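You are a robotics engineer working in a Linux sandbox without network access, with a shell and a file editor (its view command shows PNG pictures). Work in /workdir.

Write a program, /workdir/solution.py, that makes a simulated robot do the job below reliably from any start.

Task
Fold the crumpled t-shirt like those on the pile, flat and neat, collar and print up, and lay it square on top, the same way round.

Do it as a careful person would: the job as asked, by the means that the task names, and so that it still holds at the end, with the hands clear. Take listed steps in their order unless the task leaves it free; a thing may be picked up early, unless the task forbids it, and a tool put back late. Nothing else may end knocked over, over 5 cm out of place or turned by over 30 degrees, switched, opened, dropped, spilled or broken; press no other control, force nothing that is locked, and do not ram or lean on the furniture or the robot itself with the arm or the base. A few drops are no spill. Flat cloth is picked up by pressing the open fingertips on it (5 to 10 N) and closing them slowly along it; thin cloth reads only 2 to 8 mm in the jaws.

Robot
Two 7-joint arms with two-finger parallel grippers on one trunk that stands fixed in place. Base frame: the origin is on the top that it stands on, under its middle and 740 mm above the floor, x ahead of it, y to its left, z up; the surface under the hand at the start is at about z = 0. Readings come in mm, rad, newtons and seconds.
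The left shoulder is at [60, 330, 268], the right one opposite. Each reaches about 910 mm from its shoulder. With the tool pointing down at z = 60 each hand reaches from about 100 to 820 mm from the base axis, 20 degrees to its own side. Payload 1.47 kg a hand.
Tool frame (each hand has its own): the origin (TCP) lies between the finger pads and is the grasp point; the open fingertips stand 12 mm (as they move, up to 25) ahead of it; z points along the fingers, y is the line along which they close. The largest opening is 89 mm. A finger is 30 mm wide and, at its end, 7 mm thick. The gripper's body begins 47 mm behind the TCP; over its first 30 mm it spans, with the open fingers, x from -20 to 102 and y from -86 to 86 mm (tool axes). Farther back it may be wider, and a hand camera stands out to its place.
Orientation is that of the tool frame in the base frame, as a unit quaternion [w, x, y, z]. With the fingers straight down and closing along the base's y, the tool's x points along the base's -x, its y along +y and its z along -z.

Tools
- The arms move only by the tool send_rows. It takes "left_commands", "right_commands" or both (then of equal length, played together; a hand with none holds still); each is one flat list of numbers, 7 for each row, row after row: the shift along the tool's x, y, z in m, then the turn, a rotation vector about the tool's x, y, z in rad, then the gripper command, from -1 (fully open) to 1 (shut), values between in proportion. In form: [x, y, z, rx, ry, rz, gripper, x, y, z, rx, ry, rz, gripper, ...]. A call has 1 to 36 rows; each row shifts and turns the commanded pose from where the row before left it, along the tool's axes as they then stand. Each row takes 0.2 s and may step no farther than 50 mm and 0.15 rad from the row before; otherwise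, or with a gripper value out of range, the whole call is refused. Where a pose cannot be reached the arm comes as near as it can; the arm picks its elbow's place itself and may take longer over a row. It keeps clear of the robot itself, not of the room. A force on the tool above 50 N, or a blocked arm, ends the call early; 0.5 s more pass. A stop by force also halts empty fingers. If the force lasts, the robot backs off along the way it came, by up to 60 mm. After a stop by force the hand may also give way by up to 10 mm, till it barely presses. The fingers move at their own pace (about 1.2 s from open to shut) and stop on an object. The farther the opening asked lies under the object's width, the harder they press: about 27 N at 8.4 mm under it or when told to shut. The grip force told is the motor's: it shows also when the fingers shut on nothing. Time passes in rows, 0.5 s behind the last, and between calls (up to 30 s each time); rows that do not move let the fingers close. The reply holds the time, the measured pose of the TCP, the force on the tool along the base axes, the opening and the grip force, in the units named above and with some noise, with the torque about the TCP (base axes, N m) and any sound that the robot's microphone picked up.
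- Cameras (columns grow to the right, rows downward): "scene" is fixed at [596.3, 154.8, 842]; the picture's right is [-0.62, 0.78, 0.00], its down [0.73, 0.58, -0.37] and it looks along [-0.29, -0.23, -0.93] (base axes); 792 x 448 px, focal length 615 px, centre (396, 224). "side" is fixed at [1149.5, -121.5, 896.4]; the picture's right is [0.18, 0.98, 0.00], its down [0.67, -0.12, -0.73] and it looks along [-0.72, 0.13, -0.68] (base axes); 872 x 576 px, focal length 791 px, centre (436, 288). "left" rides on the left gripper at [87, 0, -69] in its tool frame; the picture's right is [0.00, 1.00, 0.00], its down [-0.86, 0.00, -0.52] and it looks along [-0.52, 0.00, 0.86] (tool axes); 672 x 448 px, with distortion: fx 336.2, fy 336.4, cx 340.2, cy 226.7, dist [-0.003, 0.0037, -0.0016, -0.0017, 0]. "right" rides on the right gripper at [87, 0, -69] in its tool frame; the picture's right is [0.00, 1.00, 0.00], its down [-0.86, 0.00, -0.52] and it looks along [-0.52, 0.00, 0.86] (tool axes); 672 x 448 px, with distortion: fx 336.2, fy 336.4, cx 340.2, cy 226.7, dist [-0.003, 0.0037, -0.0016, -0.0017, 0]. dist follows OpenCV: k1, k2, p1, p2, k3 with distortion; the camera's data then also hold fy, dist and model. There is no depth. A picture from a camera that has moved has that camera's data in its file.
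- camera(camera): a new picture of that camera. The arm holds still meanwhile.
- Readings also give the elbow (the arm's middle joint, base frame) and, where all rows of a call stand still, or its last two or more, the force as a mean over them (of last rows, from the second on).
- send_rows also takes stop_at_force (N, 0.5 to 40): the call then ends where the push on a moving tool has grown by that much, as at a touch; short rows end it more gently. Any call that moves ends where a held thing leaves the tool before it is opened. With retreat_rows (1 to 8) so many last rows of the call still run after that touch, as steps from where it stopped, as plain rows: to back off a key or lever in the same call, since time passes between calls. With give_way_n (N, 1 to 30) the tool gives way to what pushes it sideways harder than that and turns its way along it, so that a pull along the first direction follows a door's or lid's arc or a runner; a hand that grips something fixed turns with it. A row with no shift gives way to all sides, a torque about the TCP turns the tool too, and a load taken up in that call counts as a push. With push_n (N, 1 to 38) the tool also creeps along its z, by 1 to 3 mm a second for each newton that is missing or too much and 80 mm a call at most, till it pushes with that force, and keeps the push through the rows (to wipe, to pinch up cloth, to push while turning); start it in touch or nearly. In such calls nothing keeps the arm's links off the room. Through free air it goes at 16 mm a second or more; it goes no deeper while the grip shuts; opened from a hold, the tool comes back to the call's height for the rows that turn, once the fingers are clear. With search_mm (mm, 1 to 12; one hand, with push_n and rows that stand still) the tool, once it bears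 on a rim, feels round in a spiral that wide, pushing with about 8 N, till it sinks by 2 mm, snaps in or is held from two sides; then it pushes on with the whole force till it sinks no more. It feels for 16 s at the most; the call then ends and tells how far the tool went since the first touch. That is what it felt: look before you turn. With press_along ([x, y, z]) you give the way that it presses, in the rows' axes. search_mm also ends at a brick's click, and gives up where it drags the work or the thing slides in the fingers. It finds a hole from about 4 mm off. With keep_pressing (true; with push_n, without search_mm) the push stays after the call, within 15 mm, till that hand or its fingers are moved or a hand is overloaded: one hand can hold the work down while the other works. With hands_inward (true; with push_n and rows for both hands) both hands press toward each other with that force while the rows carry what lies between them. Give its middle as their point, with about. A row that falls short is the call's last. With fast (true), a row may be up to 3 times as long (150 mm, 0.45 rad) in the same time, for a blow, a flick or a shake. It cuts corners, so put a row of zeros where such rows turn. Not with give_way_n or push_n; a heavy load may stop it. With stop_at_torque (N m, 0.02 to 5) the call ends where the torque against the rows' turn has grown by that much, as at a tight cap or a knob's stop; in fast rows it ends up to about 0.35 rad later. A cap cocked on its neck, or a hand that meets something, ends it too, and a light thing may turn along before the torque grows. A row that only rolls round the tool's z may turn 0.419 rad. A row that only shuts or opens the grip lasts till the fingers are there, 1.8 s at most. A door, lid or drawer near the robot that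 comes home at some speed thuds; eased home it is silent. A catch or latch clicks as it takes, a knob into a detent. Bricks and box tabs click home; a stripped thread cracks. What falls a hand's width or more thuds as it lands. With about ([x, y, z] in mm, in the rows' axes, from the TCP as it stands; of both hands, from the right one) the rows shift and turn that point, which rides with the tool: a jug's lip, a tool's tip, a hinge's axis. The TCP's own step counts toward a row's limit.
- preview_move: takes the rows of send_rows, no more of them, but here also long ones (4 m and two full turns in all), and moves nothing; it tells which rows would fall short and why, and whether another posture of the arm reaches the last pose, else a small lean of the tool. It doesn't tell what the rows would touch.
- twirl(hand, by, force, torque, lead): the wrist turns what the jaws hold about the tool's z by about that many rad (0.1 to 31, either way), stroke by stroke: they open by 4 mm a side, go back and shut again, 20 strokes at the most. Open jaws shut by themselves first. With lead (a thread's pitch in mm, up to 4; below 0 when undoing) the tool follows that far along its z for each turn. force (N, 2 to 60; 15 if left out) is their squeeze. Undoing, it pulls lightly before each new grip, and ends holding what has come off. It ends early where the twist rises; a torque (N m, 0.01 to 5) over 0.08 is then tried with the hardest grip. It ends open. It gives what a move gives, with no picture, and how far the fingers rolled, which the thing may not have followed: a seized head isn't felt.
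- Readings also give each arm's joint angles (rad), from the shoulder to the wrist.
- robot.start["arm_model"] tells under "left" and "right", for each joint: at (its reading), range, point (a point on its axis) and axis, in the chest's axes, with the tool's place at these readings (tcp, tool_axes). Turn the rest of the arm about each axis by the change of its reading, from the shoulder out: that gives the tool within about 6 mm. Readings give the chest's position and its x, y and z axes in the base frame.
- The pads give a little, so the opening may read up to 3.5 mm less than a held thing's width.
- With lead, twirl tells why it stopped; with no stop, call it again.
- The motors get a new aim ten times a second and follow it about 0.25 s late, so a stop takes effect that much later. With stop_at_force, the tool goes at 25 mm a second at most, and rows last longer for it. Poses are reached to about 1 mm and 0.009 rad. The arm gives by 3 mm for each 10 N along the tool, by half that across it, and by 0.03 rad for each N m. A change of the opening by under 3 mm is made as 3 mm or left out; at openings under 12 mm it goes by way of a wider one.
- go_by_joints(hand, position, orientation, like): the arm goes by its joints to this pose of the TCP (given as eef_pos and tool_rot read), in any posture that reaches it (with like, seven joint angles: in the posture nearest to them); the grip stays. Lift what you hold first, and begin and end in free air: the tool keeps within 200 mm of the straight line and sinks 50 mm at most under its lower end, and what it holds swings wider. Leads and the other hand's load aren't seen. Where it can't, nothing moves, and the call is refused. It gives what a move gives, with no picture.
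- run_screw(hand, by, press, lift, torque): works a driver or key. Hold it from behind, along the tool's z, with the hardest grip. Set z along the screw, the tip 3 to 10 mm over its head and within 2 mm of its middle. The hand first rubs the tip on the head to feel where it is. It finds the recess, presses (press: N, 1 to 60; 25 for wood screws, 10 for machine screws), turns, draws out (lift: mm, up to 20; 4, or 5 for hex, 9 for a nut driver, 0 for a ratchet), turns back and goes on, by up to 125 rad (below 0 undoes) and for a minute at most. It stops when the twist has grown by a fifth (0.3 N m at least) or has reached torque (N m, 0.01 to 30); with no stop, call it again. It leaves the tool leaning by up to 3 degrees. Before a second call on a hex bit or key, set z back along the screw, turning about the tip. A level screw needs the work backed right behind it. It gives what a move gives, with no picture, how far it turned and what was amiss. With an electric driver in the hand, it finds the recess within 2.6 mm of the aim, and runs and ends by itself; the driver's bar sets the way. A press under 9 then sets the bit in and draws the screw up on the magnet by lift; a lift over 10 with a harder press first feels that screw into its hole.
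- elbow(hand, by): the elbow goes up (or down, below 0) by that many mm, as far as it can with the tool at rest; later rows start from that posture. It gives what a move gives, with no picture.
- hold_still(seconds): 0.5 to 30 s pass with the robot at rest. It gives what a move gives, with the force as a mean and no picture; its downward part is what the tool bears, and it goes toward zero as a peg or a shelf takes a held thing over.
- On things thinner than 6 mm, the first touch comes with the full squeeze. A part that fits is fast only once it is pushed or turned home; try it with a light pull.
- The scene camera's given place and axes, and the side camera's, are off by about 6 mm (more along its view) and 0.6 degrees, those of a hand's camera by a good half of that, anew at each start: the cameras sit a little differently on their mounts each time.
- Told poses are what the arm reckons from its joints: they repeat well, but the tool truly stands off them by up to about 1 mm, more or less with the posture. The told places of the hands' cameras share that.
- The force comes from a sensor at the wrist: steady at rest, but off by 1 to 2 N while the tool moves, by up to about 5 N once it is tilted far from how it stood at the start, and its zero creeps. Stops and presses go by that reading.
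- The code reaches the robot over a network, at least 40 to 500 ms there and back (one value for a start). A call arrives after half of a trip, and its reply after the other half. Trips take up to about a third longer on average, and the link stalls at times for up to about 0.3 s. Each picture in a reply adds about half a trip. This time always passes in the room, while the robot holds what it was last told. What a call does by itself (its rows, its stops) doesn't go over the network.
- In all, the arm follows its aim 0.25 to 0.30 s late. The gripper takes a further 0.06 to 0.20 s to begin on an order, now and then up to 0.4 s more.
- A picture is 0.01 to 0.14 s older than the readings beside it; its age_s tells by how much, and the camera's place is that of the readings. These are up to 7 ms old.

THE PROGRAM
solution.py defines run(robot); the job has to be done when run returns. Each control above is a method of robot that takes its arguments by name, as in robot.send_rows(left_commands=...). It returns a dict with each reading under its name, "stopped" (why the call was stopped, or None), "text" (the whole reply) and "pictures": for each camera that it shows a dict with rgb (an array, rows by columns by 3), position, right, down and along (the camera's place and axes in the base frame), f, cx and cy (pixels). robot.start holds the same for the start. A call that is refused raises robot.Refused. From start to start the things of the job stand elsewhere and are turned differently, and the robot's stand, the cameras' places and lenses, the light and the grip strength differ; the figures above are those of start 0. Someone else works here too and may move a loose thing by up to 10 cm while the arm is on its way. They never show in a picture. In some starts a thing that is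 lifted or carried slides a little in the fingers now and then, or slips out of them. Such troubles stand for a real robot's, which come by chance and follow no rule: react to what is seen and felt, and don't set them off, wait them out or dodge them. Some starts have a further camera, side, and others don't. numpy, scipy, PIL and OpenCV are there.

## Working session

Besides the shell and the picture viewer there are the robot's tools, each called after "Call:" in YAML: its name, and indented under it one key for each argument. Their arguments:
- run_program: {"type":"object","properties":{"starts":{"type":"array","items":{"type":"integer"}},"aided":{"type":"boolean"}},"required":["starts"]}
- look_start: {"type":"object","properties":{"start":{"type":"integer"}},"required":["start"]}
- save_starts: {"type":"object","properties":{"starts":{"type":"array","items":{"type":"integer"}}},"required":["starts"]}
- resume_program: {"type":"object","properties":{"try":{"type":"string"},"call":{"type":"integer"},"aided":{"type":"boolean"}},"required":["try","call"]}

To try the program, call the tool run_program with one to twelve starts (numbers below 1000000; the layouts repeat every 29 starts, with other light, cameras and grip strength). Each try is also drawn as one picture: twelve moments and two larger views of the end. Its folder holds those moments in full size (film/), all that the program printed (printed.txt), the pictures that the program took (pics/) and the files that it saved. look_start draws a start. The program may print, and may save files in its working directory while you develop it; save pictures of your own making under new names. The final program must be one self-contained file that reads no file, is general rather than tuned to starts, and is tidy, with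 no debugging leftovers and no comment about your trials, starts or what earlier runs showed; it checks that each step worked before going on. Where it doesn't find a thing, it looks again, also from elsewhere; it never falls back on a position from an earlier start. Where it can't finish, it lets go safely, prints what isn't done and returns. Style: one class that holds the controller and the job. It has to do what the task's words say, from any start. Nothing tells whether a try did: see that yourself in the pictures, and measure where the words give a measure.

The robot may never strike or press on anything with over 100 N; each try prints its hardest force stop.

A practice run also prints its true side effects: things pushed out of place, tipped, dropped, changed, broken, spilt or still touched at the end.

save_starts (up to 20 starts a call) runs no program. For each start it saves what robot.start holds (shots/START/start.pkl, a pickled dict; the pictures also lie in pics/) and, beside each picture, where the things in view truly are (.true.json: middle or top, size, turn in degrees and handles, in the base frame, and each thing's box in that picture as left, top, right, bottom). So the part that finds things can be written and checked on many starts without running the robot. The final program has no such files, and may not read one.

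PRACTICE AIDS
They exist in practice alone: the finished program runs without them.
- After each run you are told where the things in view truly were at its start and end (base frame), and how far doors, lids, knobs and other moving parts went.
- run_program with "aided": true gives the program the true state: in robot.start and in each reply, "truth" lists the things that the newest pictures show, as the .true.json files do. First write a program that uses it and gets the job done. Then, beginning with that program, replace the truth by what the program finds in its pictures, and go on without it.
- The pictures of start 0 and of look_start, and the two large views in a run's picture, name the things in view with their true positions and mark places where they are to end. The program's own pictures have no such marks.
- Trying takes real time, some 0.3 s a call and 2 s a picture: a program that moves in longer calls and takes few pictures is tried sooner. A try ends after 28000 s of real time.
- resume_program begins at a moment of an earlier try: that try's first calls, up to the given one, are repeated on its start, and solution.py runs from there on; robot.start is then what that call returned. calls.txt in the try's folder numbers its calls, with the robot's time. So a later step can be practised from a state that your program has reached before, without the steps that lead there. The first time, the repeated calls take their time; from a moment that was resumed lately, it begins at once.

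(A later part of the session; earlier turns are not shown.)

```bash
cd /workdir/w; cat dev.py var.py build.sh ed.py mk.sh; cat /tmp/pr.py /tmp/el.py
```

```text
# ======================= development wrapper =======================
import time, traceback, functools, os
MOCK = "MOCK" in os.environ
P = {}


def R(x):
    if isinstance(x, dict): return {k[0] if k in HANDS else k: R(v) for k, v in x.items()}
    if isinstance(x, (list, tuple)): return [R(v) for v in x]
    if isinstance(x, np.ndarray): return R(x.tolist())
    if isinstance(x, complex): return f"{azimuth(x):.1f}deg" if abs(abs(x) - 1) < 1e-6 else (round(x.real), round(x.imag))
    if isinstance(x, float): return round(float(x), 1)
    return x


class Dev(ShirtFolder):
    def __init__(self, robot):
        super().__init__(robot)
        self.file, self.t0, self.calls, self.stage, self.top = open("log.txt", "a"), time.time(), 0, "", None
        self.has_side = "side" in robot.start["pictures"] or getattr(robot, "has_side", False)

    def log(self, *a):
        print(f"[{self.calls}] t={self.now['clock']:.0f} w={time.time()-self.t0:.0f}", *a, file=self.file, flush=True)

    def call(self, name, **kw):
        if self.now["clock"] > P.get("limit", 1e9): raise TimeoutError("dev limit")
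        try:
            reply = super().call(name, **kw)
        finally:
            self.calls += 1
        if name != "camera":
            self.log("    ", name[:4], (reply["stopped"] or "")[:70], *[f"|{h[0]} {np.round(self.state(h)).astype(int).tolist()} w={self.width(h)} F={reply[h+'_ft_force']} q={np.round(reply[h+'_joint angles'],1).tolist()}" for h in HANDS])
            for line in reply.get("text", "").split("\n"):
                if any(k in line for k in ("reach", "sound", "short", "slip")): self.log("    !", line[:300])
        for t in reply.get("truth", []):
            if "folded" in t["name"] and name == "camera" and self.stage in ("draw_pile", "slide_pile", "inspect", "test"):
                self.log("   pile", {k: v for k, v in t.items() if k not in ("box",)})
            if "work" in t["name"] and name == "camera":
                self.log("   truth", np.round(t["own_corners"]).astype(int).tolist(), np.round(t["neck"]).astype(int).tolist(), {k: v for k, v in t.items() if k not in ("own_corners", "neck", "name", "box")})
        return reply

    def snap(self, tag):
        if self.has_side and not MOCK and P.get("snaps", True):
            try: self.call("camera", camera="side"); self.log("SIDE", self.stage, tag)
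            except RuntimeError: self.has_side = False

    def view(self, hands=HANDS):
        super().view(hands)
        G = patch(-50, 1000, -650, 750, 2.0)[::-1, ::-1]
        top, best = np.zeros(G.shape + (3,), np.float32), np.full(G.shape, 1e9)
        z = {"draw_pile": 40, "test": 40, "inspect": 55, "return_pile": 55, "slide_pile": 45, "take_back": 55}.get(self.stage, 6)
        for h, v in zip(hands, self.views):
            u, w, _ = self.project(v, solid(G, z)); u, w = u.astype("f"), w.astype("f")
            rgb = cv2.remap(v["rgb"].astype("f") / self.white[h], u, w, cv2.INTER_LINEAR)
            d = abs(G - flat(v["position"])) + 1e4 * (cv2.remap(v["clear"], u, w, cv2.INTER_NEAREST) < 0.5) + 1e5 * (rgb.max(2) == 0)
            rgb[d > 1e4] *= 0.6
            top[d < best], best = rgb[d < best], np.minimum(d, best)
        self.top = np.clip(np.maximum(top[..., ::-1], 0) ** 0.8 * 235, 0, 255).astype(np.uint8).copy()
        self.name = f"v{self.calls:03d}_{self.stage}.jpg"
        if self.pile: self.line(world(self.pile, PILE_MIDDLE + np.array([180 + 140j, 180 - 140j, -180 - 140j, -180 + 140j, 180 + 140j])), (0, 200, 0))
        if self.brink: self.line(world(self.brink, np.array([-1500j, 1500j])), (0, 200, 200))
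        self.mark([])

    @staticmethod
    def px(p): return int(round((750 - p.imag) / 2)), int(round((1000 - p.real) / 2))

    def line(self, pts, colour):
        for a, b in zip(pts[:-1], pts[1:]): cv2.line(self.top, self.px(a), self.px(b), colour, 1)

    def mark(self, points, colour=(0, 0, 255)):
        if self.top is not None:
            for p in points: cv2.circle(self.top, self.px(p), 2, colour, -1)
            cv2.imwrite(self.name, self.top, [cv2.IMWRITE_JPEG_QUALITY, 92])

    def pinch(self, places, *a, **k):
        self.log("PINCH", R(places), R(a), R(k)); self.mark(places.values())
        result = super().pinch(places, *a, **k)
        if MOCK: self.log("   HELD", {h: np.round(self.robot.cloth.uv[p[0]]).astype(int).tolist() for h, p in self.robot.cloth.pins.items()})
        return result

    def effort(self, places, z):
        return super().effort(places, z) + 150 * (self.stage == "take_lobe" and bool(P.get("left_first")) and "right" in places)

    def move(self, paths, *a, **k):
        t = self.tracks(paths, 47.0); gap = self.gap(*np.broadcast_arrays(*(t.get(h, self.state(h)[None]) for h in HANDS))).min()
        if gap < 20: self.log("GAP", round(gap))
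        super().move(paths, *a, **k)

    def detour(self, starts, goals):
        t = time.process_time(); ways = super().detour(starts, goals)
        if max(map(len, ways.values())) > 1: self.log("DETOUR", R(ways), round(time.process_time() - t, 2))
        return ways

    def squared(self, frame, *a):
        try: result = super().squared(frame, *a)
        except RuntimeError as e:
            self.log("IGNORED", e); result = frame, FOLD
        self.log("   SQUARED", R(result))
        return result

    def carry(self, ways, **k):
        super().carry(ways, **k)
        if k.get("rest"): self.snap("hang")

    def release(self, hands, *a, **k):
        if self.stage in ("tuck", "stack"): self.snap("laid")
        super().release(hands, *a, **k)


def traced(name):
    def method(self, *a, **k):
        result = getattr(super(Dev, self), name)(*a, **k)
        self.log("  ", name.upper(), R(result))
        return result
    setattr(Dev, name, method)


def staged(name):
    def method(self, *a, **k):
        outer, self.stage = self.stage, name; self.log("=====", name)
        if MOCK: self.robot.single = name not in ("tuck", "stack")
        try:
            result = getattr(ShirtFolder, name)(self, *a, **k)
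        except TROUBLE as e:
            self.log("FAILED", e if isinstance(e, RuntimeError) else traceback.format_exc()); self.snap("failed")
            raise
        if name == "slide_pile": self.stage = outer
        if name in ("draw_pile", "return_pile"): self.snap("end")
        if name == "inspect": self.snap("end")
        return result
    setattr(Dev, name, method)


for _n in ("prints", "border", "end", "stretch", "find_pile", "find_hem", "headroom", "lobe", "nook", "bay", "shear", "take_end"): traced(_n)
for _n in ("survey", "take_lobe", "take_back", "take_lowest", "take_tip", "take_hem", "slide_pile", "lay_out", "halve", "tuck", "draw_pile", "return_pile", "inspect", "recover"): staged(_n)
_inspect = Dev.inspect
def _pat(self, place, ridge, opening):
    self.stage = "pat"; self.log("===== pat", place, ridge, opening)
    place = world(self.pile, place)
    hand = min(HANDS, key=lambda h: abs(place - flat(self.shoulder[h])))
    cost, states = self.stances(hand, place, PILE_TOP, azimuth(self.pile[1]) + ridge, place, 0)
    state = self.reachable(hand, states[cost.argmin()])[0]
    self.make_way(hand)
    self.grip[hand] = opening
    low = self.depth(state[None], opening)[0]
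    self.travel({hand: [state + stance(0j, low + z, 0) for z in (130, 70)]}, slack=40)
    self.move({hand: [state + stance(0j, low + 30, 0)]}, step=20, slack=40)
    self.move({hand: [state + stance(0j, low + 5, 0)]}, stop_at_force=5, slack=40)
    self.snap("pressed")
    self.move({hand: [state + stance(0j, low + z, 0) for z in (40, 130)]}, step=25, slack=40)
def _patted(self):
    bad = None
    for pat in [None] + P.pop("pats", []):
        if pat: _pat(self, *pat)
        try: _inspect(self); bad = None
        except RuntimeError as e: bad = e
    if bad: raise bad
    if P.pop("redo", 0): raise RuntimeError("forced redo")
Dev.inspect = _patted
_plan = ShirtFolder.plan
def _logged_plan(self, *a):
    r = _plan(self, *a); self.log("   PLAN", R(r))
    import pickle
    self.__dict__.setdefault("plans", []).append((self.stage, a[3] if len(a) > 3 else self.pile, self.brink, *a[:2], [a[2]], r)); pickle.dump(self.plans, open("plans.pkl", "wb"))
    return r
Dev.plan = _logged_plan


def run(robot):
    x = Dev(robot)
    key = round(robot.start["pictures"]["scene"]["position"][0]) if "scene" in robot.start["pictures"] else 0
    P.update(VARIANTS.get(key, {}))
    globals().update({k: v for k, v in P.items() if k.isupper()})
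    x.log("variant", key, P)
    print("variant", VARIANTS.get(key, {}))
    try:
        MAIN(x)
    except Exception:
        x.log(traceback.format_exc()); print(traceback.format_exc())
    print("clock", x.now["clock"], "stage", x.stage)

KEY = {0: 596, 1: 342, 2: 458, 3: 722, 4: 419, 5: 586, 6: 533, 7: 372, 8: 610, 9: 188, 10: 456, 11: 441, 12: 319, 13: 218, 14: 593, 16: 520, 17: 663, 18: 165, 19: 469,
       20: 470, 21: 573, 22: 616, 23: 557, 24: 414, 25: 647, 26: 623, 27: 608, 28: 532, 29: 558, 42: 549, 46: 556, 52: 590, 58: 655, 81: 572,
       30: 336, 36: 426, 47: 30, 55: 515, 40: 223, 49: 3, 51: 142}
VARIANTS = {}
def vary(starts, **k):
    for n in starts: VARIANTS.setdefault(KEY[n], {}).update(k)
P["limit"] = 375
MAIN = lambda x: x.work()

A, B, C = (-77 - 115j, 90, 89), (-118 - 112j, 0, 16), (-120 - 75j, 0, 89)
D, E = (-100 - 100j, 45, 50), (-120 + 75j, 0, 89)
vary([30, 40, 4, 24], pats=[A, C])
vary([36, 10, 8, 28], pats=[B, A])
vary([47, 55, 3, 16], pats=[C, B])
vary([40, 4, 8, 55, 3], redo=1)
#!/bin/bash
cd /workdir/w; python3 - <<'P'
m=open('main.py').read(); m=m[:m.rindex('def run(robot)')]
open('../solution.py','w').write(m+open('dev.py').read()+open('var.py').read())
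P
m=open('/workdir/w/main.py').read()
def rep(a,b,cnt=1):
    global m
    assert m.count(a)>=1,a
    assert cnt==0 or m.count(a)==cnt,(m.count(a),a)
    m=m.replace(a,b)
def cut(start,end,new):
    global m
    i=m.index(start); j=m.index(end,i)
    m=m[:i]+new+m[j:]
def save(): open('/workdir/w/main.py','w').write(m)
#!/bin/bash
cd /workdir/w; ./build.sh
echo "$@" | tr ' ' '\n' | OMP_NUM_THREADS=1 OPENBLAS_NUM_THREADS=1 xargs -P 2 -I{} sh -c 'python3 mock.py ../solution.py {} 2>&1 | grep -v "^variant" | tr "\n" " " | cut -c1-700; echo'
import sys; sys.path.insert(0,'/workdir/dev')
from replay import *
ims=[]
for f in sorted(sum((glob.glob(f'runs/{b}*/log.txt') for b in sys.argv[1:]),[])):
    L=open(f).read().split('\n'); d=f[:-8]
    fr=lambda l:(lambda m:(complex(int(m[1]),int(m[2])),unit(float(m[3]))))(re.search(r"\((-?\d+), (-?\d+)\), '(-?[\d.]+)deg",l))
    vs=views_of(d)
    for n,st,fs in vs:
        if st!='lay_out': continue
        i=max(k for k,l in enumerate(L) if l.startswith('[') and int(l[1:l.index(']')])<n and 'PLAN' in l); frame=fr(L[i])
        x=folder((5000+0j,1+0j),(5000+0j,1+0j)); load(x,vs[0][2]); load(x,fs); V=x.views; out=[]
        for views in (V,V[:1],V[1:]):
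            x.views=views; out.append([(np.round(local(frame,p[0])),round(azimuth(p[1]/frame[1]))) for p in x.prints(frame[0],190,6)])
        print(d[5:],n,np.round(frame[0]),round(azimuth(frame[1])),out)
        if d[5:] in('023_start28','023_start55'): ims.append(np.hstack([v['rgb'][...,::-1] for v in V]))
if ims: cv2.imwrite('/tmp/a.png',np.vstack(ims))
import glob,re,json,sys,pickle,numpy as np
exec(open('/workdir/dev/kin.py').read())
st=pickle.load(open('/workdir/shots/0/start.pkl','rb')); A={h[0]:Arm(st,h) for h in ('left','right')}
res=[]
for f in sorted(sum((glob.glob(f'runs/{b}_*/log.txt') for b in sys.argv[1:]),[])):
    stage=''; best={}
    for l in open(f):
        if '=====' in l: stage=l.split()[-1]
        for h,s,q in re.findall(r'\|(\w) (\[.*?\]) w=.*?q=(\[.*?\])',l):
            q=np.array(json.loads(q)); x,X,P,W=A[h].fk(q); P=np.array(P)
            e,w=P[3],P[5]; seg=e+(w-e)*np.linspace(0,1,11)[:,None]; d=np.linalg.norm(seg[:,:2],axis=1); k=d.argmin()
            if d[k]<best.get((stage,h),[175])[0]: best[stage,h]=(round(d[k]),k,l.split()[0],s,np.round(e).tolist(),np.round(w).tolist(),q.tolist())
    res+=[(v[0],f[5:-8],k,*v[1:]) for k,v in best.items()]
for r in sorted(res)[:45]: print(*r)
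```

```bash
cd /workdir; cat /tmp/l.py; grep -n "=====\|FAILED\|PINCH" runs/023_start10/log.txt | cut -c1-200; grep -n "=====\|FAILED\|PINCH" runs/023_start30/log.txt | cut -c1-200
```

```text
import re,sys
L=open(f'/workdir/runs/{sys.argv[1]}/log.txt').read().split('\n'); a,b=int(sys.argv[2]),int(sys.argv[3]); q=len(sys.argv)>4
for l in L:
    m=re.match(r'\[(\d+)\] t=(\d+) w=(\d+) (.*)',l)
    if not m or not a<=int(m[1])<=b: continue
    s=m[4].strip()
    if s.startswith('variant'): continue
    if s.startswith('truth'): s=s[:s.index('{')]
    if not q: s=re.sub(r' q=\[.*?\]','',s); s=re.sub(r' F=\[.*?\]','',s)
    print(m[1],'t',m[2],s[:330 if q else 190].replace(', ',','))
2:[0] t=0 w=0 ===== survey
10:[4] t=7 w=14 ===== take_lobe
17:[8] t=14 w=23 PINCH {'r': (356, -109)} [128.5] {'thickness': 20}
20:[10] t=23 w=116 ===== slide_pile
39:[21] t=48 w=411 ===== take_lowest
46:[25] t=60 w=527 PINCH {'l': (309, -15)} [-100.6] {}
53:[29] t=77 w=770 ===== take_tip
68:[37] t=92 w=953 PINCH {'l': (426, 76)} [-159.0] {}
75:[41] t=111 w=1236 ===== take_hem
98:[55] t=134 w=1484 PINCH {'r': (266, -236), 'l': (254, 197)} [-88.4] {}
102:[58] t=157 w=1705 ===== lay_out
117:[68] t=178 w=1971 ===== halve
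126:[71] t=182 w=1982 PINCH {'l': (381, 364), 'r': (294, -51)} [78.2, {'l': (137, 65), 'r': (228, -365)}] {'opening': 42}
136:[80] t=208 w=2234 FAILED a pinch stays empty
139:[81] t=208 w=2237 ===== recover
143:[84] t=215 w=2394 ===== take_lowest
150:[88] t=229 w=2622 PINCH {'l': (317, -174)} [-116.1] {}
158:[93] t=251 w=2917 ===== take_lowest
165:[97] t=264 w=3055 PINCH {'r': (224, 84)} [93.0] {}
172:[101] t=284 w=3298 ===== take_tip
187:[109] t=299 w=3496 PINCH {'r': (352, 157)} [153.8] {}
194:[113] t=319 w=3741 ===== take_tip
209:[121] t=332 w=3850 PINCH {'l': (195, -135)} [16.2] {}
217:[126] t=352 w=4033 ===== take_lowest
224:[130] t=366 w=4137 PINCH {'l': (474, 110)} [-114.3] {}
2:[0] t=0 w=0 ===== survey
10:[4] t=8 w=11 ===== take_lobe
17:[8] t=14 w=19 PINCH {'r': (226, -85)} [112.1] {'thickness': 20}
20:[10] t=26 w=128 ===== slide_pile
39:[21] t=51 w=436 ===== take_lowest
46:[25] t=63 w=565 PINCH {'l': (414, 159)} [-130.2] {}
53:[29] t=79 w=769 ===== take_tip
68:[37] t=93 w=959 PINCH {'l': (311, 186)} [-170.2] {}
75:[41] t=110 w=1211 ===== take_hem
91:[50] t=124 w=1417 ===== take_lowest
98:[54] t=138 w=1596 PINCH {'l': (466, 132)} [-147.9] {}
105:[58] t=153 w=1782 ===== take_tip
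120:[66] t=167 w=1973 PINCH {'l': (314, 198)} [-169.4] {}
127:[70] t=183 w=2199 ===== take_hem
150:[84] t=203 w=2428 PINCH {'r': (313, -89), 'l': (238, 333)} [-80.5] {}
160:[93] t=233 w=2725 ===== lay_out
175:[103] t=255 w=3002 ===== halve
184:[106] t=258 w=3040 PINCH {'l': (313, 418), 'r': (252, -4)} [81.7, {'l': (112, 144), 'r': (233, -279)}] {'opening': 42}
196:[115] t=282 w=3513 ===== draw_pile
216:[125] t=306 w=3550 ===== tuck
226:[128] t=309 w=3555 PINCH {'l': (406, 137), 'r': (141, 63)} [15.5, {'l': (279, 384), 'r': (458, 175)}] {'opening': 62, 'force': 8, 'thickness': 12, 'least': 4.4}
230:[131] t=318 w=3633 FAILED the cloth left the left hand
233:[132] t=318 w=3634 ===== recover
240:[138] t=327 w=3647 ===== take_lobe
247:[142] t=331 w=3655 PINCH {'r': (453, 87)} [-154.7] {'thickness': 20}
253:[147] t=350 w=3797 ===== slide_pile
```

```bash
cd /workdir; cat /tmp/h.py; python3 /tmp/h.py 023 | cut -c1-260
```

```text
import glob,re,json,sys,numpy as np
N=['H0','H1','S2','S3','N']
for f in sorted(glob.glob(f'runs/{sys.argv[1]}_*/log.txt'),key=lambda f:int(f.split('start')[1].split('/')[0])):
    if len(sys.argv)>2 and f.split('start')[1].split('/')[0] not in sys.argv[2:]: continue
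    L=open(f).read().split('\n'); print(f); tips={}; w={}; T=None; stage=''
    for i,l in enumerate(L):
        m=re.findall(r'\|(\w) \[(-?\d+), (-?\d+), (-?\d+).*?\] w=([\d.]+)',l)
        for h,x,y,z,ww in m: tips[h]=np.array([int(x),int(y),int(z)]); w[h]=float(ww)
        if ' truth ' in l:
            c=json.loads(l[l.index('[['):l.index(']]')+2]); n=json.loads(l[l.index(']]')+3:l.index('{')]); T=np.array(c+[n])
        def near(p,flat=False):
            d=np.linalg.norm((T-p)[:,:2 if flat else 3],axis=1); k=np.argsort(d); return f'{N[k[0]]}:{d[k[0]]:.0f}/{N[k[1]]}:{d[k[1]]:.0f}'
        head=l.split(' w=')[0]
        if '=====' in l: stage=l.split()[-1]
        if 'PINCH' in l and stage not in ('halve','tuck','stack'):
            print('  ',head,'pinch',*[f"{h} {x},{y} {near(np.array([int(x),int(y),0]))}" for h,x,y in re.findall(r"'(\w)': \((-?\d+), (-?\d+)\)",l.split('}')[0])])
        if 'SIDE' in l and 'hang' in l and stage not in ('halve','tuck','stack'): print('  ',head,'  HANG',*[f'{h} {near(tips[h])} w={w[h]}' for h in 'lr'],'span %.0f'%np.linalg.norm(tips['l']-tips['r']),'z',*T[:,2])
        if 'FAILED' in l and 'FAILED' not in ''.join(L[i-3:i]) or '====' in l and 'lay_out' not in l and 'survey' not in l: print('  ',l[:110])
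        if 'PRINTS' in l and stage in ('lay_out','change_hands'): print('  ',head,l[l.index('PRINTS'):][:100])
runs/023_start3/log.txt
   [4] t=8 w=14 ===== take_lobe
   [8] t=15 pinch r 445,-91 S2:36/H1:84
   [10] t=23 w=94 ===== take_lowest
   [14] t=36 pinch l 495,14 H0:39/S3:193
   [18] t=54 w=508 ===== take_tip
   [20] t=57   HANG l H0:41/H1:402 w=4.4 r S2:31/N:323 w=4.1 span 694 z 503 210 481 54 190
   [26] t=68 pinch l 425,152 S3:27/H1:125
   [30] t=89 w=993 ===== take_hem
   [32] t=91   HANG l S3:19/N:357 w=4.1 r S2:31/N:337 w=4.1 span 621 z 73 127 570 584 422
   [44] t=111 pinch l 365,238 H0:49/S3:125 r 287,-178 H1:48/S2:195
   [50] t=136   HANG l H0:41/H1:372 w=3.6 r H1:34/H0:374 w=3.6 span 404 z 712 698 206 188 86
   [53] t=140 PRINTS [[(449, 1), '-0.5deg']]
   [56] t=148 w=1740 ===== halve
   [68] t=180 w=2103 ===== draw_pile
   [78] t=203 w=2136 ===== tuck
   [91] t=239 w=2612 ===== inspect
   [95] t=248 w=2627 ===== pat (-120-75j) 0 89
   [101] t=258 w=2712 ===== inspect
   [105] t=261 w=2720 ===== pat (-118-112j) 0 16
   [111] t=271 w=2781 ===== inspect
   [115] t=275 w=2789 ===== recover
   [121] t=283 w=2799 ===== take_lobe
   [130] t=293 w=2816 ===== take_back
   [134] t=302 pinch r 460,313 H0:71/N:108
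   [136] t=312 w=2926 ===== slide_pile
   [147] t=340 w=3318 ===== take_lowest
   [151] t=354 w=3517 FAILED the shirt is not in sight
   [152] t=354 w=3523 ===== recover
   [155] t=360 w=3594 ===== take_lowest
   [159] t=374 w=3795 FAILED the shirt is not in sight
   [160] t=374 w=3801 ===== recover
runs/023_start4/log.txt
   [4] t=8 w=13 ===== take_lobe
   [8] t=14 pinch r 385,-157 S2:31/H1:88
   [10] t=26 w=162 ===== take_lowest
   [14] t=40 pinch l 453,53 H0:44/S3:148
   [18] t=56 w=540 ===== take_tip
   [20] t=59   HANG l H0:40/H1:399 w=4.4 r S2:27/N:346 w=4.0 span 714 z 511 216 477 37 170
   [26] t=70 pinch l 464,75 S3:27/H1:138
   [30] t=91 w=1002 ===== take_hem
   [32] t=93   HANG l S3:26/N:350 w=4.0 r S2:29/N:350 w=4.0 span 636 z 71 113 569 584 431
   [44] t=111 pinch r 310,-224 H1:33/S2:171 l 258,210 H0:50/S3:309
   [51] t=149   HANG l H0:37/H1:413 w=2.3 r H1:32/H0:437 w=3.6 span 423 z 661 682 190 169 62
   [54] t=153 PRINTS [[(440, 32), '-11.9deg']]
   [57] t=160 w=1805 ===== halve
   [69] t=188 w=2098 ===== draw_pile
   [79] t=209 w=2131 ===== tuck
   [92] t=246 w=2581 ===== inspect
   [96] t=253 w=2593 ===== pat (-77-115j) 90 89
   [102] t=262 w=2663 ===== inspect
   [106] t=266 w=2672 ===== pat (-120-75j) 0 89
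   [112] t=275 w=2730 ===== inspect
   [116] t=278 w=2735 ===== recover
   [122] t=286 w=2746 ===== take_lobe
   [131] t=294 w=2761 ===== take_back
   [135] t=301 pinch r 367,216 H0:104/S2:110
   [137] t=312 w=2892 ===== slide_pile
   [148] t=336 w=3213 ===== take_lowest
   [152] t=348 w=3369 FAILED the shirt is not in sight
   [153] t=348 w=3374 ===== recover
   [156] t=354 w=3459 ===== take_lowest
   [160] t=368 w=3645 FAILED the shirt is not in sight
   [161] t=368 w=3651 ===== recover
   [164] t=374 w=3734 ===== take_lowest
runs/023_start8/log.txt
   [4] t=7 w=13 ===== take_lobe
   [8] t=15 pinch r 346,-139 S2:31/H1:88
   [10] t=24 w=103 ===== take_lowest
   [14] t=38 pinch l 394,1 H0:40/S3:171
   [18] t=55 w=542 ===== take_tip
   [20] t=58   HANG l H0:42/H1:395 w=4.0 r S2:26/N:326 w=4.0 span 711 z 508 223 482 61 192
   [26] t=69 pinch l 388,-7 S3:33/H1:123
   [30] t=86 w=939 ===== take_hem
   [32] t=88   HANG l S3:30/N:339 w=3.6 r S2:26/N:337 w=4.0 span 608 z 85 124 570 579 427
   [44] t=107 pinch r 361,-245 H1:30/S2:141 l 296,179 H0:50/S3:245
   [50] t=134   HANG l H0:34/H1:410 w=3.6 r H1:19/H0:395 w=4.3 span 405 z 695 678 221 190 89
   [53] t=138 PRINTS [[(415, -5), '-16.0deg']]
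   [56] t=146 w=1646 ===== halve
   [69] t=189 w=2146 ===== draw_pile
   [79] t=212 w=2182 ===== tuck
   [92] t=248 w=2632 ===== inspect
   [96] t=258 w=2649 ===== pat (-118-112j) 0 16
   [102] t=269 w=2751 ===== inspect
   [106] t=273 w=2758 ===== pat (-77-115j) 90 89
   [112] t=283 w=2815 ===== inspect
   [116] t=287 w=2823 ===== recover
   [122] t=296 w=2835 ===== take_lobe
   [131] t=309 w=2856 ===== take_back
   [135] t=318 pinch r 422,285 H0:67/N:110
   [137] t=329 w=3000 ===== slide_pile
   [148] t=357 w=3318 ===== take_lowest
   [152] t=370 w=3495 FAILED the shirt is not in sight
   [153] t=370 w=3501 ===== recover
   [156] t=377 w=3559 ===== take_lowest
runs/023_start10/log.txt
   [4] t=7 w=14 ===== take_lobe
   [8] t=14 pinch r 356,-109 S2:35/H1:86
   [10] t=23 w=116 ===== slide_pile
   [21] t=48 w=411 ===== take_lowest
   [25] t=60 pinch l 309,-15 H0:39/S3:127
   [29] t=77 w=770 ===== take_tip
   [31] t=80   HANG l H0:47/H1:243 w=3.6 r S2:36/N:315 w=3.9 span 679 z 495 381 485 48 189
   [37] t=92 pinch l 426,76 S3:33/H1:122
   [41] t=111 w=1236 ===== take_hem
   [43] t=113   HANG l S3:34/N:353 w=3.6 r S2:36/N:308 w=3.9 span 589 z 72 105 560 581 428
   [55] t=134 pinch r 266,-236 H1:39/S2:268 l 254,197 H0:38/S2:296
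   [62] t=168   HANG l H0:27/H1:432 w=3.1 r H1:39/H0:422 w=2.5 span 424 z 704 657 165 169 53
   [65] t=171 PRINTS [[(487, 134), '-18.5deg']]
   [68] t=178 w=1971 ===== halve
   [80] t=208 w=2234 FAILED a pinch stays empty
   [81] t=208 w=2237 ===== recover
   [84] t=215 w=2394 ===== take_lowest
   [88] t=229 pinch l 317,-174 S3:33/H0:66
   [93] t=251 w=2917 ===== take_lowest
   [97] t=264 pinch r 224,84 S2:24/N:317
   [101] t=284 w=3298 ===== take_tip
   [103] t=288   HANG l S3:28/H0:58 w=3.9 r S2:9/N:362 w=5.3 span 681 z 444 167 485 483 382
   [109] t=299 pinch r 352,157 H1:38/N:54
   [113] t=319 w=3741 ===== take_tip
   [115] t=321   HANG l S3:25/H0:56 w=3.6 r H1:21/H0:409 w=3.6 span 460 z 573 576 53 563 231
   [121] t=332 pinch l 195,-135 S2:29/H1:334
   [126] t=352 w=4033 ===== take_lowest
   [130] t=366 pinch l 474,110 S3:26/N:156
runs/023_start16/log.txt
   [4] t=8 w=13 ===== take_lobe
   [8] t=14 pinch r 501,-59 S2:37/H1:85
   [10] t=22 w=95 ===== take_lowest
   [14] t=36 pinch l 410,99 H0:34/S3:157
   [18] t=54 w=549 ===== take_tip
   [20] t=56   HANG l H0:22/H1:405 w=4.3 r S2:19/N:335 w=4.1 span 707 z 492 207 479 56 182
   [26] t=69 pinch l 397,186 S3:30/H1:110
   [30] t=89 w=1040 ===== take_hem
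   [32] t=91   HANG l S3:29/N:358 w=3.6 r S2:18/N:334 w=4.1 span 625 z 81 103 564 574 429
   [44] t=111 pinch l 323,338 S3:38/H0:43 r 283,-133 H1:29/S2:195
   [49] t=142 w=1696 FAILED the hands don't hold the hem
   [50] t=142 w=1702 ===== recover
   [53] t=147 w=1766 ===== take_lowest
   [57] t=159 pinch l 422,-6 N:47/S3:79
   [61] t=180 w=2169 ===== take_tip
   [63] t=183   HANG l N:30/S3:98 w=3.6 r H1:25/H0:443 w=3.6 span 676 z 131 484 207 413 469
   [69] t=194 pinch l 335,386 N:46/S3:101
   [73] t=209 w=2508 ===== take_hem
   [75] t=211   HANG l N:28/S3:95 w=6.5 r H1:25/H0:439 w=3.6 span 660 z 223 572 313 510 585
   [82] t=225 w=2716 ===== take_lowest
   [86] t=238 pinch l 447,6 N:65/S3:98
   [91] t=258 w=3104 ===== take_lowest
   [95] t=271 pinch r 402,79 H1:36/H0:220
   [99] t=288 w=3467 ===== take_tip
   [101] t=290   HANG l N:49/S3:119 w=5.3 r H1:32/H0:413 w=3.6 span 687 z 153 482 183 383 451
   [107] t=302 pinch r 463,172 S2:8/H0:177
   [112] t=319 w=3853 ===== take_lowest
   [116] t=333 pinch r 435,143 H1:52/H0:212
   [120] t=355 w=4134 ===== take_tip
   [122] t=357   HANG l N:50/S3:127 w=4.8 r H1:58/H0:428 w=2.4 span 689 z 137 440 199 385 450
   [128] t=369 pinch r 417,52 H0:33/S2:109
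runs/023_start24/log.txt
   [4] t=7 w=12 ===== take_lobe
   [8] t=15 pinch r 493,-185 S2:35/H1:84
   [10] t=23 w=113 ===== take_lowest
   [14] t=39 pinch l 254,-16 H0:35/S3:206
   [18] t=59 w=575 ===== take_tip
   [20] t=62   HANG l H0:41/H1:400 w=5.1 r S2:42/N:336 w=4.0 span 699 z 488 212 492 54 177
   [26] t=72 pinch l 380,-5 S3:29/H1:109
   [30] t=92 w=1042 ===== take_hem
   [32] t=94   HANG l S3:29/N:345 w=4.4 r S2:42/N:330 w=4.0 span 603 z 77 103 564 583 425
   [44] t=113 pinch r 281,-309 H1:35/N:278 l 220,120 H0:43/S3:291
   [48] t=143 w=1675 FAILED the cloth left the right hand
   [49] t=143 w=1677 ===== recover
   [52] t=147 w=1726 ===== take_lowest
   [56] t=159 pinch r 258,-67 S2:36/N:128
   [60] t=176 w=2052 ===== take_tip
   [62] t=178   HANG l H0:32/H1:419 w=3.6 r S2:30/N:335 w=3.6 span 689 z 470 182 502 33 177
   [68] t=188 pinch r 284,5 S3:29/H1:113
   [72] t=204 w=2402 ===== take_tip
   [74] t=206   HANG l H0:32/H1:342 w=3.6 r S3:25/N:353 w=3.6 span 491 z 553 237 1 578 228
   [80] t=217 pinch l 209,-77 S2:82/N:330
   [84] t=240 w=2849 ===== take_hem
   [86] t=242   HANG l S2:79/N:352 w=6.5 r S3:24/N:352 w=4.0 span 603 z 98 155 563 578 394
   [93] t=254 w=3053 ===== take_lowest
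   [97] t=269 pinch l 359,1 H1:41/S2:123
   [101] t=288 w=3480 ===== take_tip
   [103] t=291   HANG l H1:33/H0:441 w=3.2 r S3:22/N:350 w=3.6 span 718 z 171 476 29 486 169
   [109] t=302 pinch l 443,19 S2:34/H0:196
   [113] t=317 w=3828 ===== take_hem
   [115] t=319   HANG l S2:33/N:329 w=3.6 r S3:23/N:351 w=3.6 span 620 z 77 79 582 578 437
   [127] t=337 pinch r 271,-286 H0:45/S3:220 l 240,145 H1:47/S2:276
   [137] t=371   HANG l H1:36/H0:421 w=3.6 r H0:45/H1:392 w=3.6 span 397 z 682 686 178 162 75
   [140] t=374 PRINTS []
   [140] t=374 w=4290 FAILED the shirt doesn't come to lie with its print up
   [141] t=374 w=4294 ===== recover
runs/023_start28/log.txt
   [4] t=7 w=13 ===== take_lobe
   [8] t=14 pinch r 373,-117 S2:32/H1:87
   [10] t=22 w=114 ===== take_lowest
   [14] t=36 pinch l 379,-30 H0:45/S3:137
   [18] t=53 w=507 ===== take_tip
   [20] t=55   HANG l H0:45/H1:397 w=4.4 r S2:36/N:325 w=4.4 span 706 z 507 221 479 45 185
   [26] t=66 pinch l 408,-9 S3:31/H1:132
   [30] t=82 w=883 ===== take_hem
   [32] t=84   HANG l S3:29/N:336 w=3.7 r S2:36/N:338 w=4.4 span 609 z 82 131 572 582 429
   [44] t=102 pinch r 368,-285 H1:26/S2:141 l 260,117 H0:49/S3:249
   [50] t=126   HANG l H0:39/H1:395 w=3.9 r H1:16/H0:379 w=3.7 span 391 z 699 691 202 180 80
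   [53] t=129 PRINTS []
   [53] t=129 w=1425 FAILED the shirt doesn't come to lie with its print up
   [54] t=129 w=1433 ===== recover
   [57] t=136 w=1501 ===== take_lowest
   [61] t=151 pinch l 236,-24 S3:17/N:152
   [65] t=166 w=1849 ===== take_tip
   [67] t=169   HANG l S3:86/N:180 w=3.9 r H1:17/H0:436 w=3.7 span 689 z 139 477 128 405 317
   [73] t=180 pinch l 352,-139 S2:29/H0:101
   [77] t=196 w=2212 ===== take_tip
   [79] t=198   HANG l S2:29/N:350 w=3.7 r H1:18/H0:426 w=3.7 span 475 z 161 558 570 4 232
   [85] t=209 pinch r 220,28 S3:28/N:244
   [90] t=228 w=2609 ===== take_lowest
   [94] t=241 pinch r 333,-5 H0:44/S3:92
   [98] t=258 w=2975 ===== take_tip
   [100] t=260   HANG l S2:30/N:349 w=3.7 r H0:28/H1:373 w=5.3 span 684 z 511 213 483 33 166
   [106] t=270 pinch r 291,-224 S3:40/H1:116
   [110] t=286 w=3331 ===== take_hem
   [112] t=288   HANG l S2:30/N:340 w=3.7 r S3:34/N:339 w=3.9 span 611 z 76 76 568 583 429
   [124] t=307 pinch r 312,-312 H0:43/S3:180 l 257,109 H1:45/N:224
   [131] t=338   HANG l H1:29/H0:426 w=3.9 r H0:45/H1:405 w=2.8 span 398 z 668 697 270 152 76
   [134] t=342 PRINTS []
   [134] t=342 w=3946 FAILED the shirt doesn't come to lie with its print up
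   [135] t=342 w=3951 ===== recover
   [138] t=349 w=3996 ===== take_lowest
   [142] t=364 pinch l 235,-66 S2:21/N:26
runs/023_start30/log.txt
   [4] t=8 w=11 ===== take_lobe
   [8] t=14 pinch r 226,-85 S2:28/H1:94
   [10] t=26 w=128 ===== slide_pile
   [21] t=51 w=436 ===== take_lowest
   [25] t=63 pinch l 414,159 H0:37/S3:162
   [29] t=79 w=769 ===== take_tip
   [31] t=81   HANG l H0:46/H1:412 w=4.4 r S2:19/N:326 w=4.0 span 703 z 499 195 484 69 197
   [37] t=93 pinch l 311,186 H1:55/S3:73
   [41] t=110 w=1211 ===== take_hem
   [43] t=112   HANG l H0:146/H1:295 w=4.0 r S2:19/N:335 w=4.0 span 641 z 430 337 572 234 311
   [50] t=124 w=1417 ===== take_lowest
   [54] t=138 pinch l 466,132 H0:37/S3:174
   [58] t=153 w=1782 ===== take_tip
   [60] t=156   HANG l H0:41/H1:406 w=4.0 r S2:18/N:326 w=4.0 span 706 z 495 202 485 63 196
   [66] t=167 pinch l 314,198 S3:70/H1:77
   [70] t=183 w=2199 ===== take_hem
   [72] t=185   HANG l S3:57/N:298 w=3.6 r S2:17/N:345 w=4.0 span 580 z 61 120 572 530 437
   [84] t=203 pinch r 313,-89 H1:38/S2:135 l 238,333 H0:48/S3:277
   [97] t=243   HANG l H0:61/H1:383 w=3.2 r H1:26/H0:400 w=3.6 span 386 z 670 688 207 179 76
   [100] t=247 PRINTS [[(419, 188), '-12.8deg']]
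   [103] t=255 w=3002 ===== halve
   [115] t=282 w=3513 ===== draw_pile
   [125] t=306 w=3550 ===== tuck
   [131] t=318 w=3633 FAILED the cloth left the left hand
   [132] t=318 w=3634 ===== recover
   [138] t=327 w=3647 ===== take_lobe
   [142] t=331 pinch r 453,87 N:75/H0:173
   [147] t=350 w=3797 ===== slide_pile
runs/023_start36/log.txt
   [4] t=8 w=16 ===== take_lobe
   [8] t=18 pinch r 245,-8 S2:34/H1:85
   [10] t=27 w=115 ===== slide_pile
   [21] t=54 w=419 ===== take_lowest
   [25] t=68 pinch l 469,54 H0:35/S3:182
   [29] t=88 w=788 ===== take_tip
   [31] t=91   HANG l H0:34/H1:399 w=4.0 r S2:39/N:318 w=4.0 span 701 z 504 208 475 47 192
   [37] t=104 pinch l 418,197 S3:28/H1:130
   [41] t=126 w=1308 ===== take_hem
   [43] t=128   HANG l S3:30/N:351 w=3.6 r S2:38/N:338 w=4.0 span 625 z 84 135 570 574 432
   [55] t=152 pinch r 327,-117 H1:19/S2:99 l 276,293 H0:44/S3:250
   [62] t=184   HANG l H0:33/H1:399 w=2.0 r H1:11/H0:416 w=4.0 span 404 z 671 690 209 161 76
   [65] t=189 PRINTS [[(458, 151), '-15.1deg']]
   [68] t=199 w=2126 ===== halve
   [80] t=233 w=2572 ===== draw_pile
   [90] t=258 w=2621 ===== tuck
   [103] t=302 w=3197 ===== inspect
   [107] t=313 w=3211 ===== pat (-118-112j) 0 16
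   [113] t=325 w=3316 ===== inspect
   [117] t=329 w=3325 ===== pat (-77-115j) 90 89
   [123] t=342 w=3415 ===== inspect
   [127] t=346 w=3424 ===== return_pile
   [127] t=346 w=3424 ===== slide_pile
runs/023_start40/log.txt
   [4] t=8 w=12 ===== take_lobe
   [8] t=16 pinch r 441,51 S2:33/H1:88
   [10] t=24 w=87 ===== take_lowest
   [14] t=38 pinch l 448,64 H0:37/S3:152
   [18] t=57 w=509 ===== take_tip
   [20] t=60   HANG l H0:40/H1:419 w=4.0 r S2:24/N:326 w=4.0 span 714 z 512 203 483 54 192
   [26] t=75 pinch l 386,186 S3:36/H1:103
   [30] t=92 w=973 ===== take_hem
   [32] t=95   HANG l S3:32/N:349 w=3.5 r S2:24/N:340 w=4.0 span 621 z 83 121 571 577 426
   [44] t=116 pinch r 318,-139 H1:31/S2:131 l 290,289 H0:44/S3:281
   [54] t=160   HANG l H0:35/H1:393 w=3.3 r H1:20/H0:402 w=4.0 span 394 z 689 687 184 179 70
   [57] t=165 PRINTS [[(424, 145), '-8.9deg']]
   [60] t=174 w=2019 ===== halve
   [72] t=206 w=2470 ===== draw_pile
   [89] t=247 w=2534 ===== tuck
   [102] t=288 w=3041 ===== inspect
   [106] t=296 w=3053 ===== pat (-77-115j) 90 89
   [112] t=308 w=3130 ===== inspect
   [116] t=312 w=3139 ===== pat (-120-75j) 0 89
   [122] t=323 w=3206 ===== inspect
   [126] t=327 w=3214 ===== recover
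   [132] t=339 w=3228 ===== take_lobe
   [141] t=351 w=3248 ===== take_back
   [145] t=361 pinch r 365,235 H0:61/N:109
   [147] t=371 w=3359 ===== slide_pile
runs/023_start47/log.txt
   [4] t=8 w=15 ===== take_lobe
   [8] t=19 pinch r 256,-253 S3:43/H0:51
   [10] t=34 w=200 ===== take_lowest
   [14] t=49 pinch l 264,-128 S2:24/H1:62
   [19] t=74 w=677 ===== take_lowest
   [23] t=88 pinch r 366,101 H0:35/S3:99
   [27] t=110 w=1118 ===== take_tip
   [29] t=113   HANG l S2:12/N:341 w=3.6 r H0:39/H1:407 w=5.2 span 717 z 497 193 487 81 190
   [35] t=126 pinch r 389,46 S3:56/H1:58
   [39] t=148 w=1660 ===== take_hem
   [41] t=152   HANG l S2:12/N:340 w=3.6 r S3:43/N:322 w=4.0 span 617 z 66 97 566 559 455
   [53] t=174 pinch l 559,239 H1:26/S2:272 r 359,-151 H0:24/S3:223
   [59] t=202   HANG l H1:28/H0:407 w=2.4 r H0:20/H1:399 w=3.6 span 426 z 699 698 176 190 72
   [62] t=207 PRINTS []
   [62] t=207 w=2287 FAILED the shirt doesn't come to lie with its print up
   [63] t=207 w=2303 ===== recover
   [66] t=215 w=2370 ===== take_lowest
   [70] t=229 pinch l 197,1 S2:61/N:107
   [74] t=246 w=2742 ===== take_tip
   [76] t=250   HANG l S2:56/N:286 w=3.6 r H0:23/H1:429 w=3.6 span 688 z 478 173 450 64 219
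   [82] t=262 pinch l 379,16 S3:25/H1:166
   [86] t=286 w=3213 ===== take_tip
   [88] t=289   HANG l S3:25/N:353 w=3.6 r H0:17/H1:442 w=3.6 span 486 z 573 142 10 590 224
   [94] t=302 pinch r 425,135 S2:89/N:234
   [99] t=322 w=3671 ===== take_lowest
   [103] t=337 pinch r 253,142 H1:37/S2:149
   [107] t=358 w=3976 ===== take_tip
   [109] t=360   HANG l S3:26/N:353 w=3.6 r H1:27/H0:400 w=3.6 span 719 z 193 503 12 500 164
   [115] t=374 pinch r 233,56 S2:38/H0:244
runs/023_start55/log.txt
   [4] t=8 w=15 ===== take_lobe
   [8] t=17 pinch r 608,-146 S2:34/H1:86
   [10] t=26 w=117 ===== take_lowest
   [14] t=41 pinch l 437,-29 H0:36/S3:211
   [18] t=59 w=518 ===== take_tip
   [20] t=61   HANG l H0:39/H1:384 w=4.3 r S2:23/N:346 w=4.0 span 708 z 489 229 483 41 169
   [26] t=73 pinch l 381,-2 S3:38/H1:172
   [30] t=89 w=872 ===== take_hem
   [32] t=92   HANG l S3:33/N:347 w=4.0 r S2:22/N:337 w=4.0 span 623 z 79 110 572 588 436
   [44] t=114 pinch r 610,-284 H1:51/N:193 l 333,47 H0:42/S3:160
   [50] t=136   HANG l H0:34/H1:446 w=4.0 r H1:32/H0:419 w=3.6 span 433 z 663 692 204 195 85
   [53] t=140 PRINTS []
   [53] t=140 w=1426 FAILED the shirt doesn't come to lie with its print up
   [54] t=140 w=1433 ===== recover
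   [57] t=148 w=1502 ===== take_lowest
   [61] t=162 pinch l 347,-26 S3:28/N:105
   [65] t=178 w=1823 ===== take_tip
   [67] t=181   HANG l S3:148/N:178 w=4.0 r H1:33/H0:450 w=3.6 span 700 z 125 470 136 345 323
   [73] t=194 pinch l 479,-208 H0:28/S2:70
   [77] t=212 w=2202 ===== take_tip
   [79] t=215   HANG l H0:28/H1:432 w=3.6 r H1:33/H0:436 w=3.6 span 417 z 573 558 69 40 2
   [85] t=228 pinch r 207,-5 S3:30/N:175
   [90] t=246 w=2728 ===== take_lowest
   [94] t=258 pinch r 398,-72 N:29/S2:55
   [98] t=275 w=3100 ===== take_tip
   [100] t=278   HANG l H0:25/H1:422 w=3.2 r N:6/S2:69 w=7.6 span 682 z 488 171 421 215 494
   [106] t=290 pinch r 518,-212 S3:31/S2:169
   [111] t=309 w=3541 ===== take_lowest
   [115] t=322 pinch r 381,-68 S2:31/N:59
   [120] t=340 w=3902 ===== take_lowest
   [124] t=354 pinch l 569,-181 H0:47/H1:173
   [128] t=376 w=4207 ===== take_tip
```

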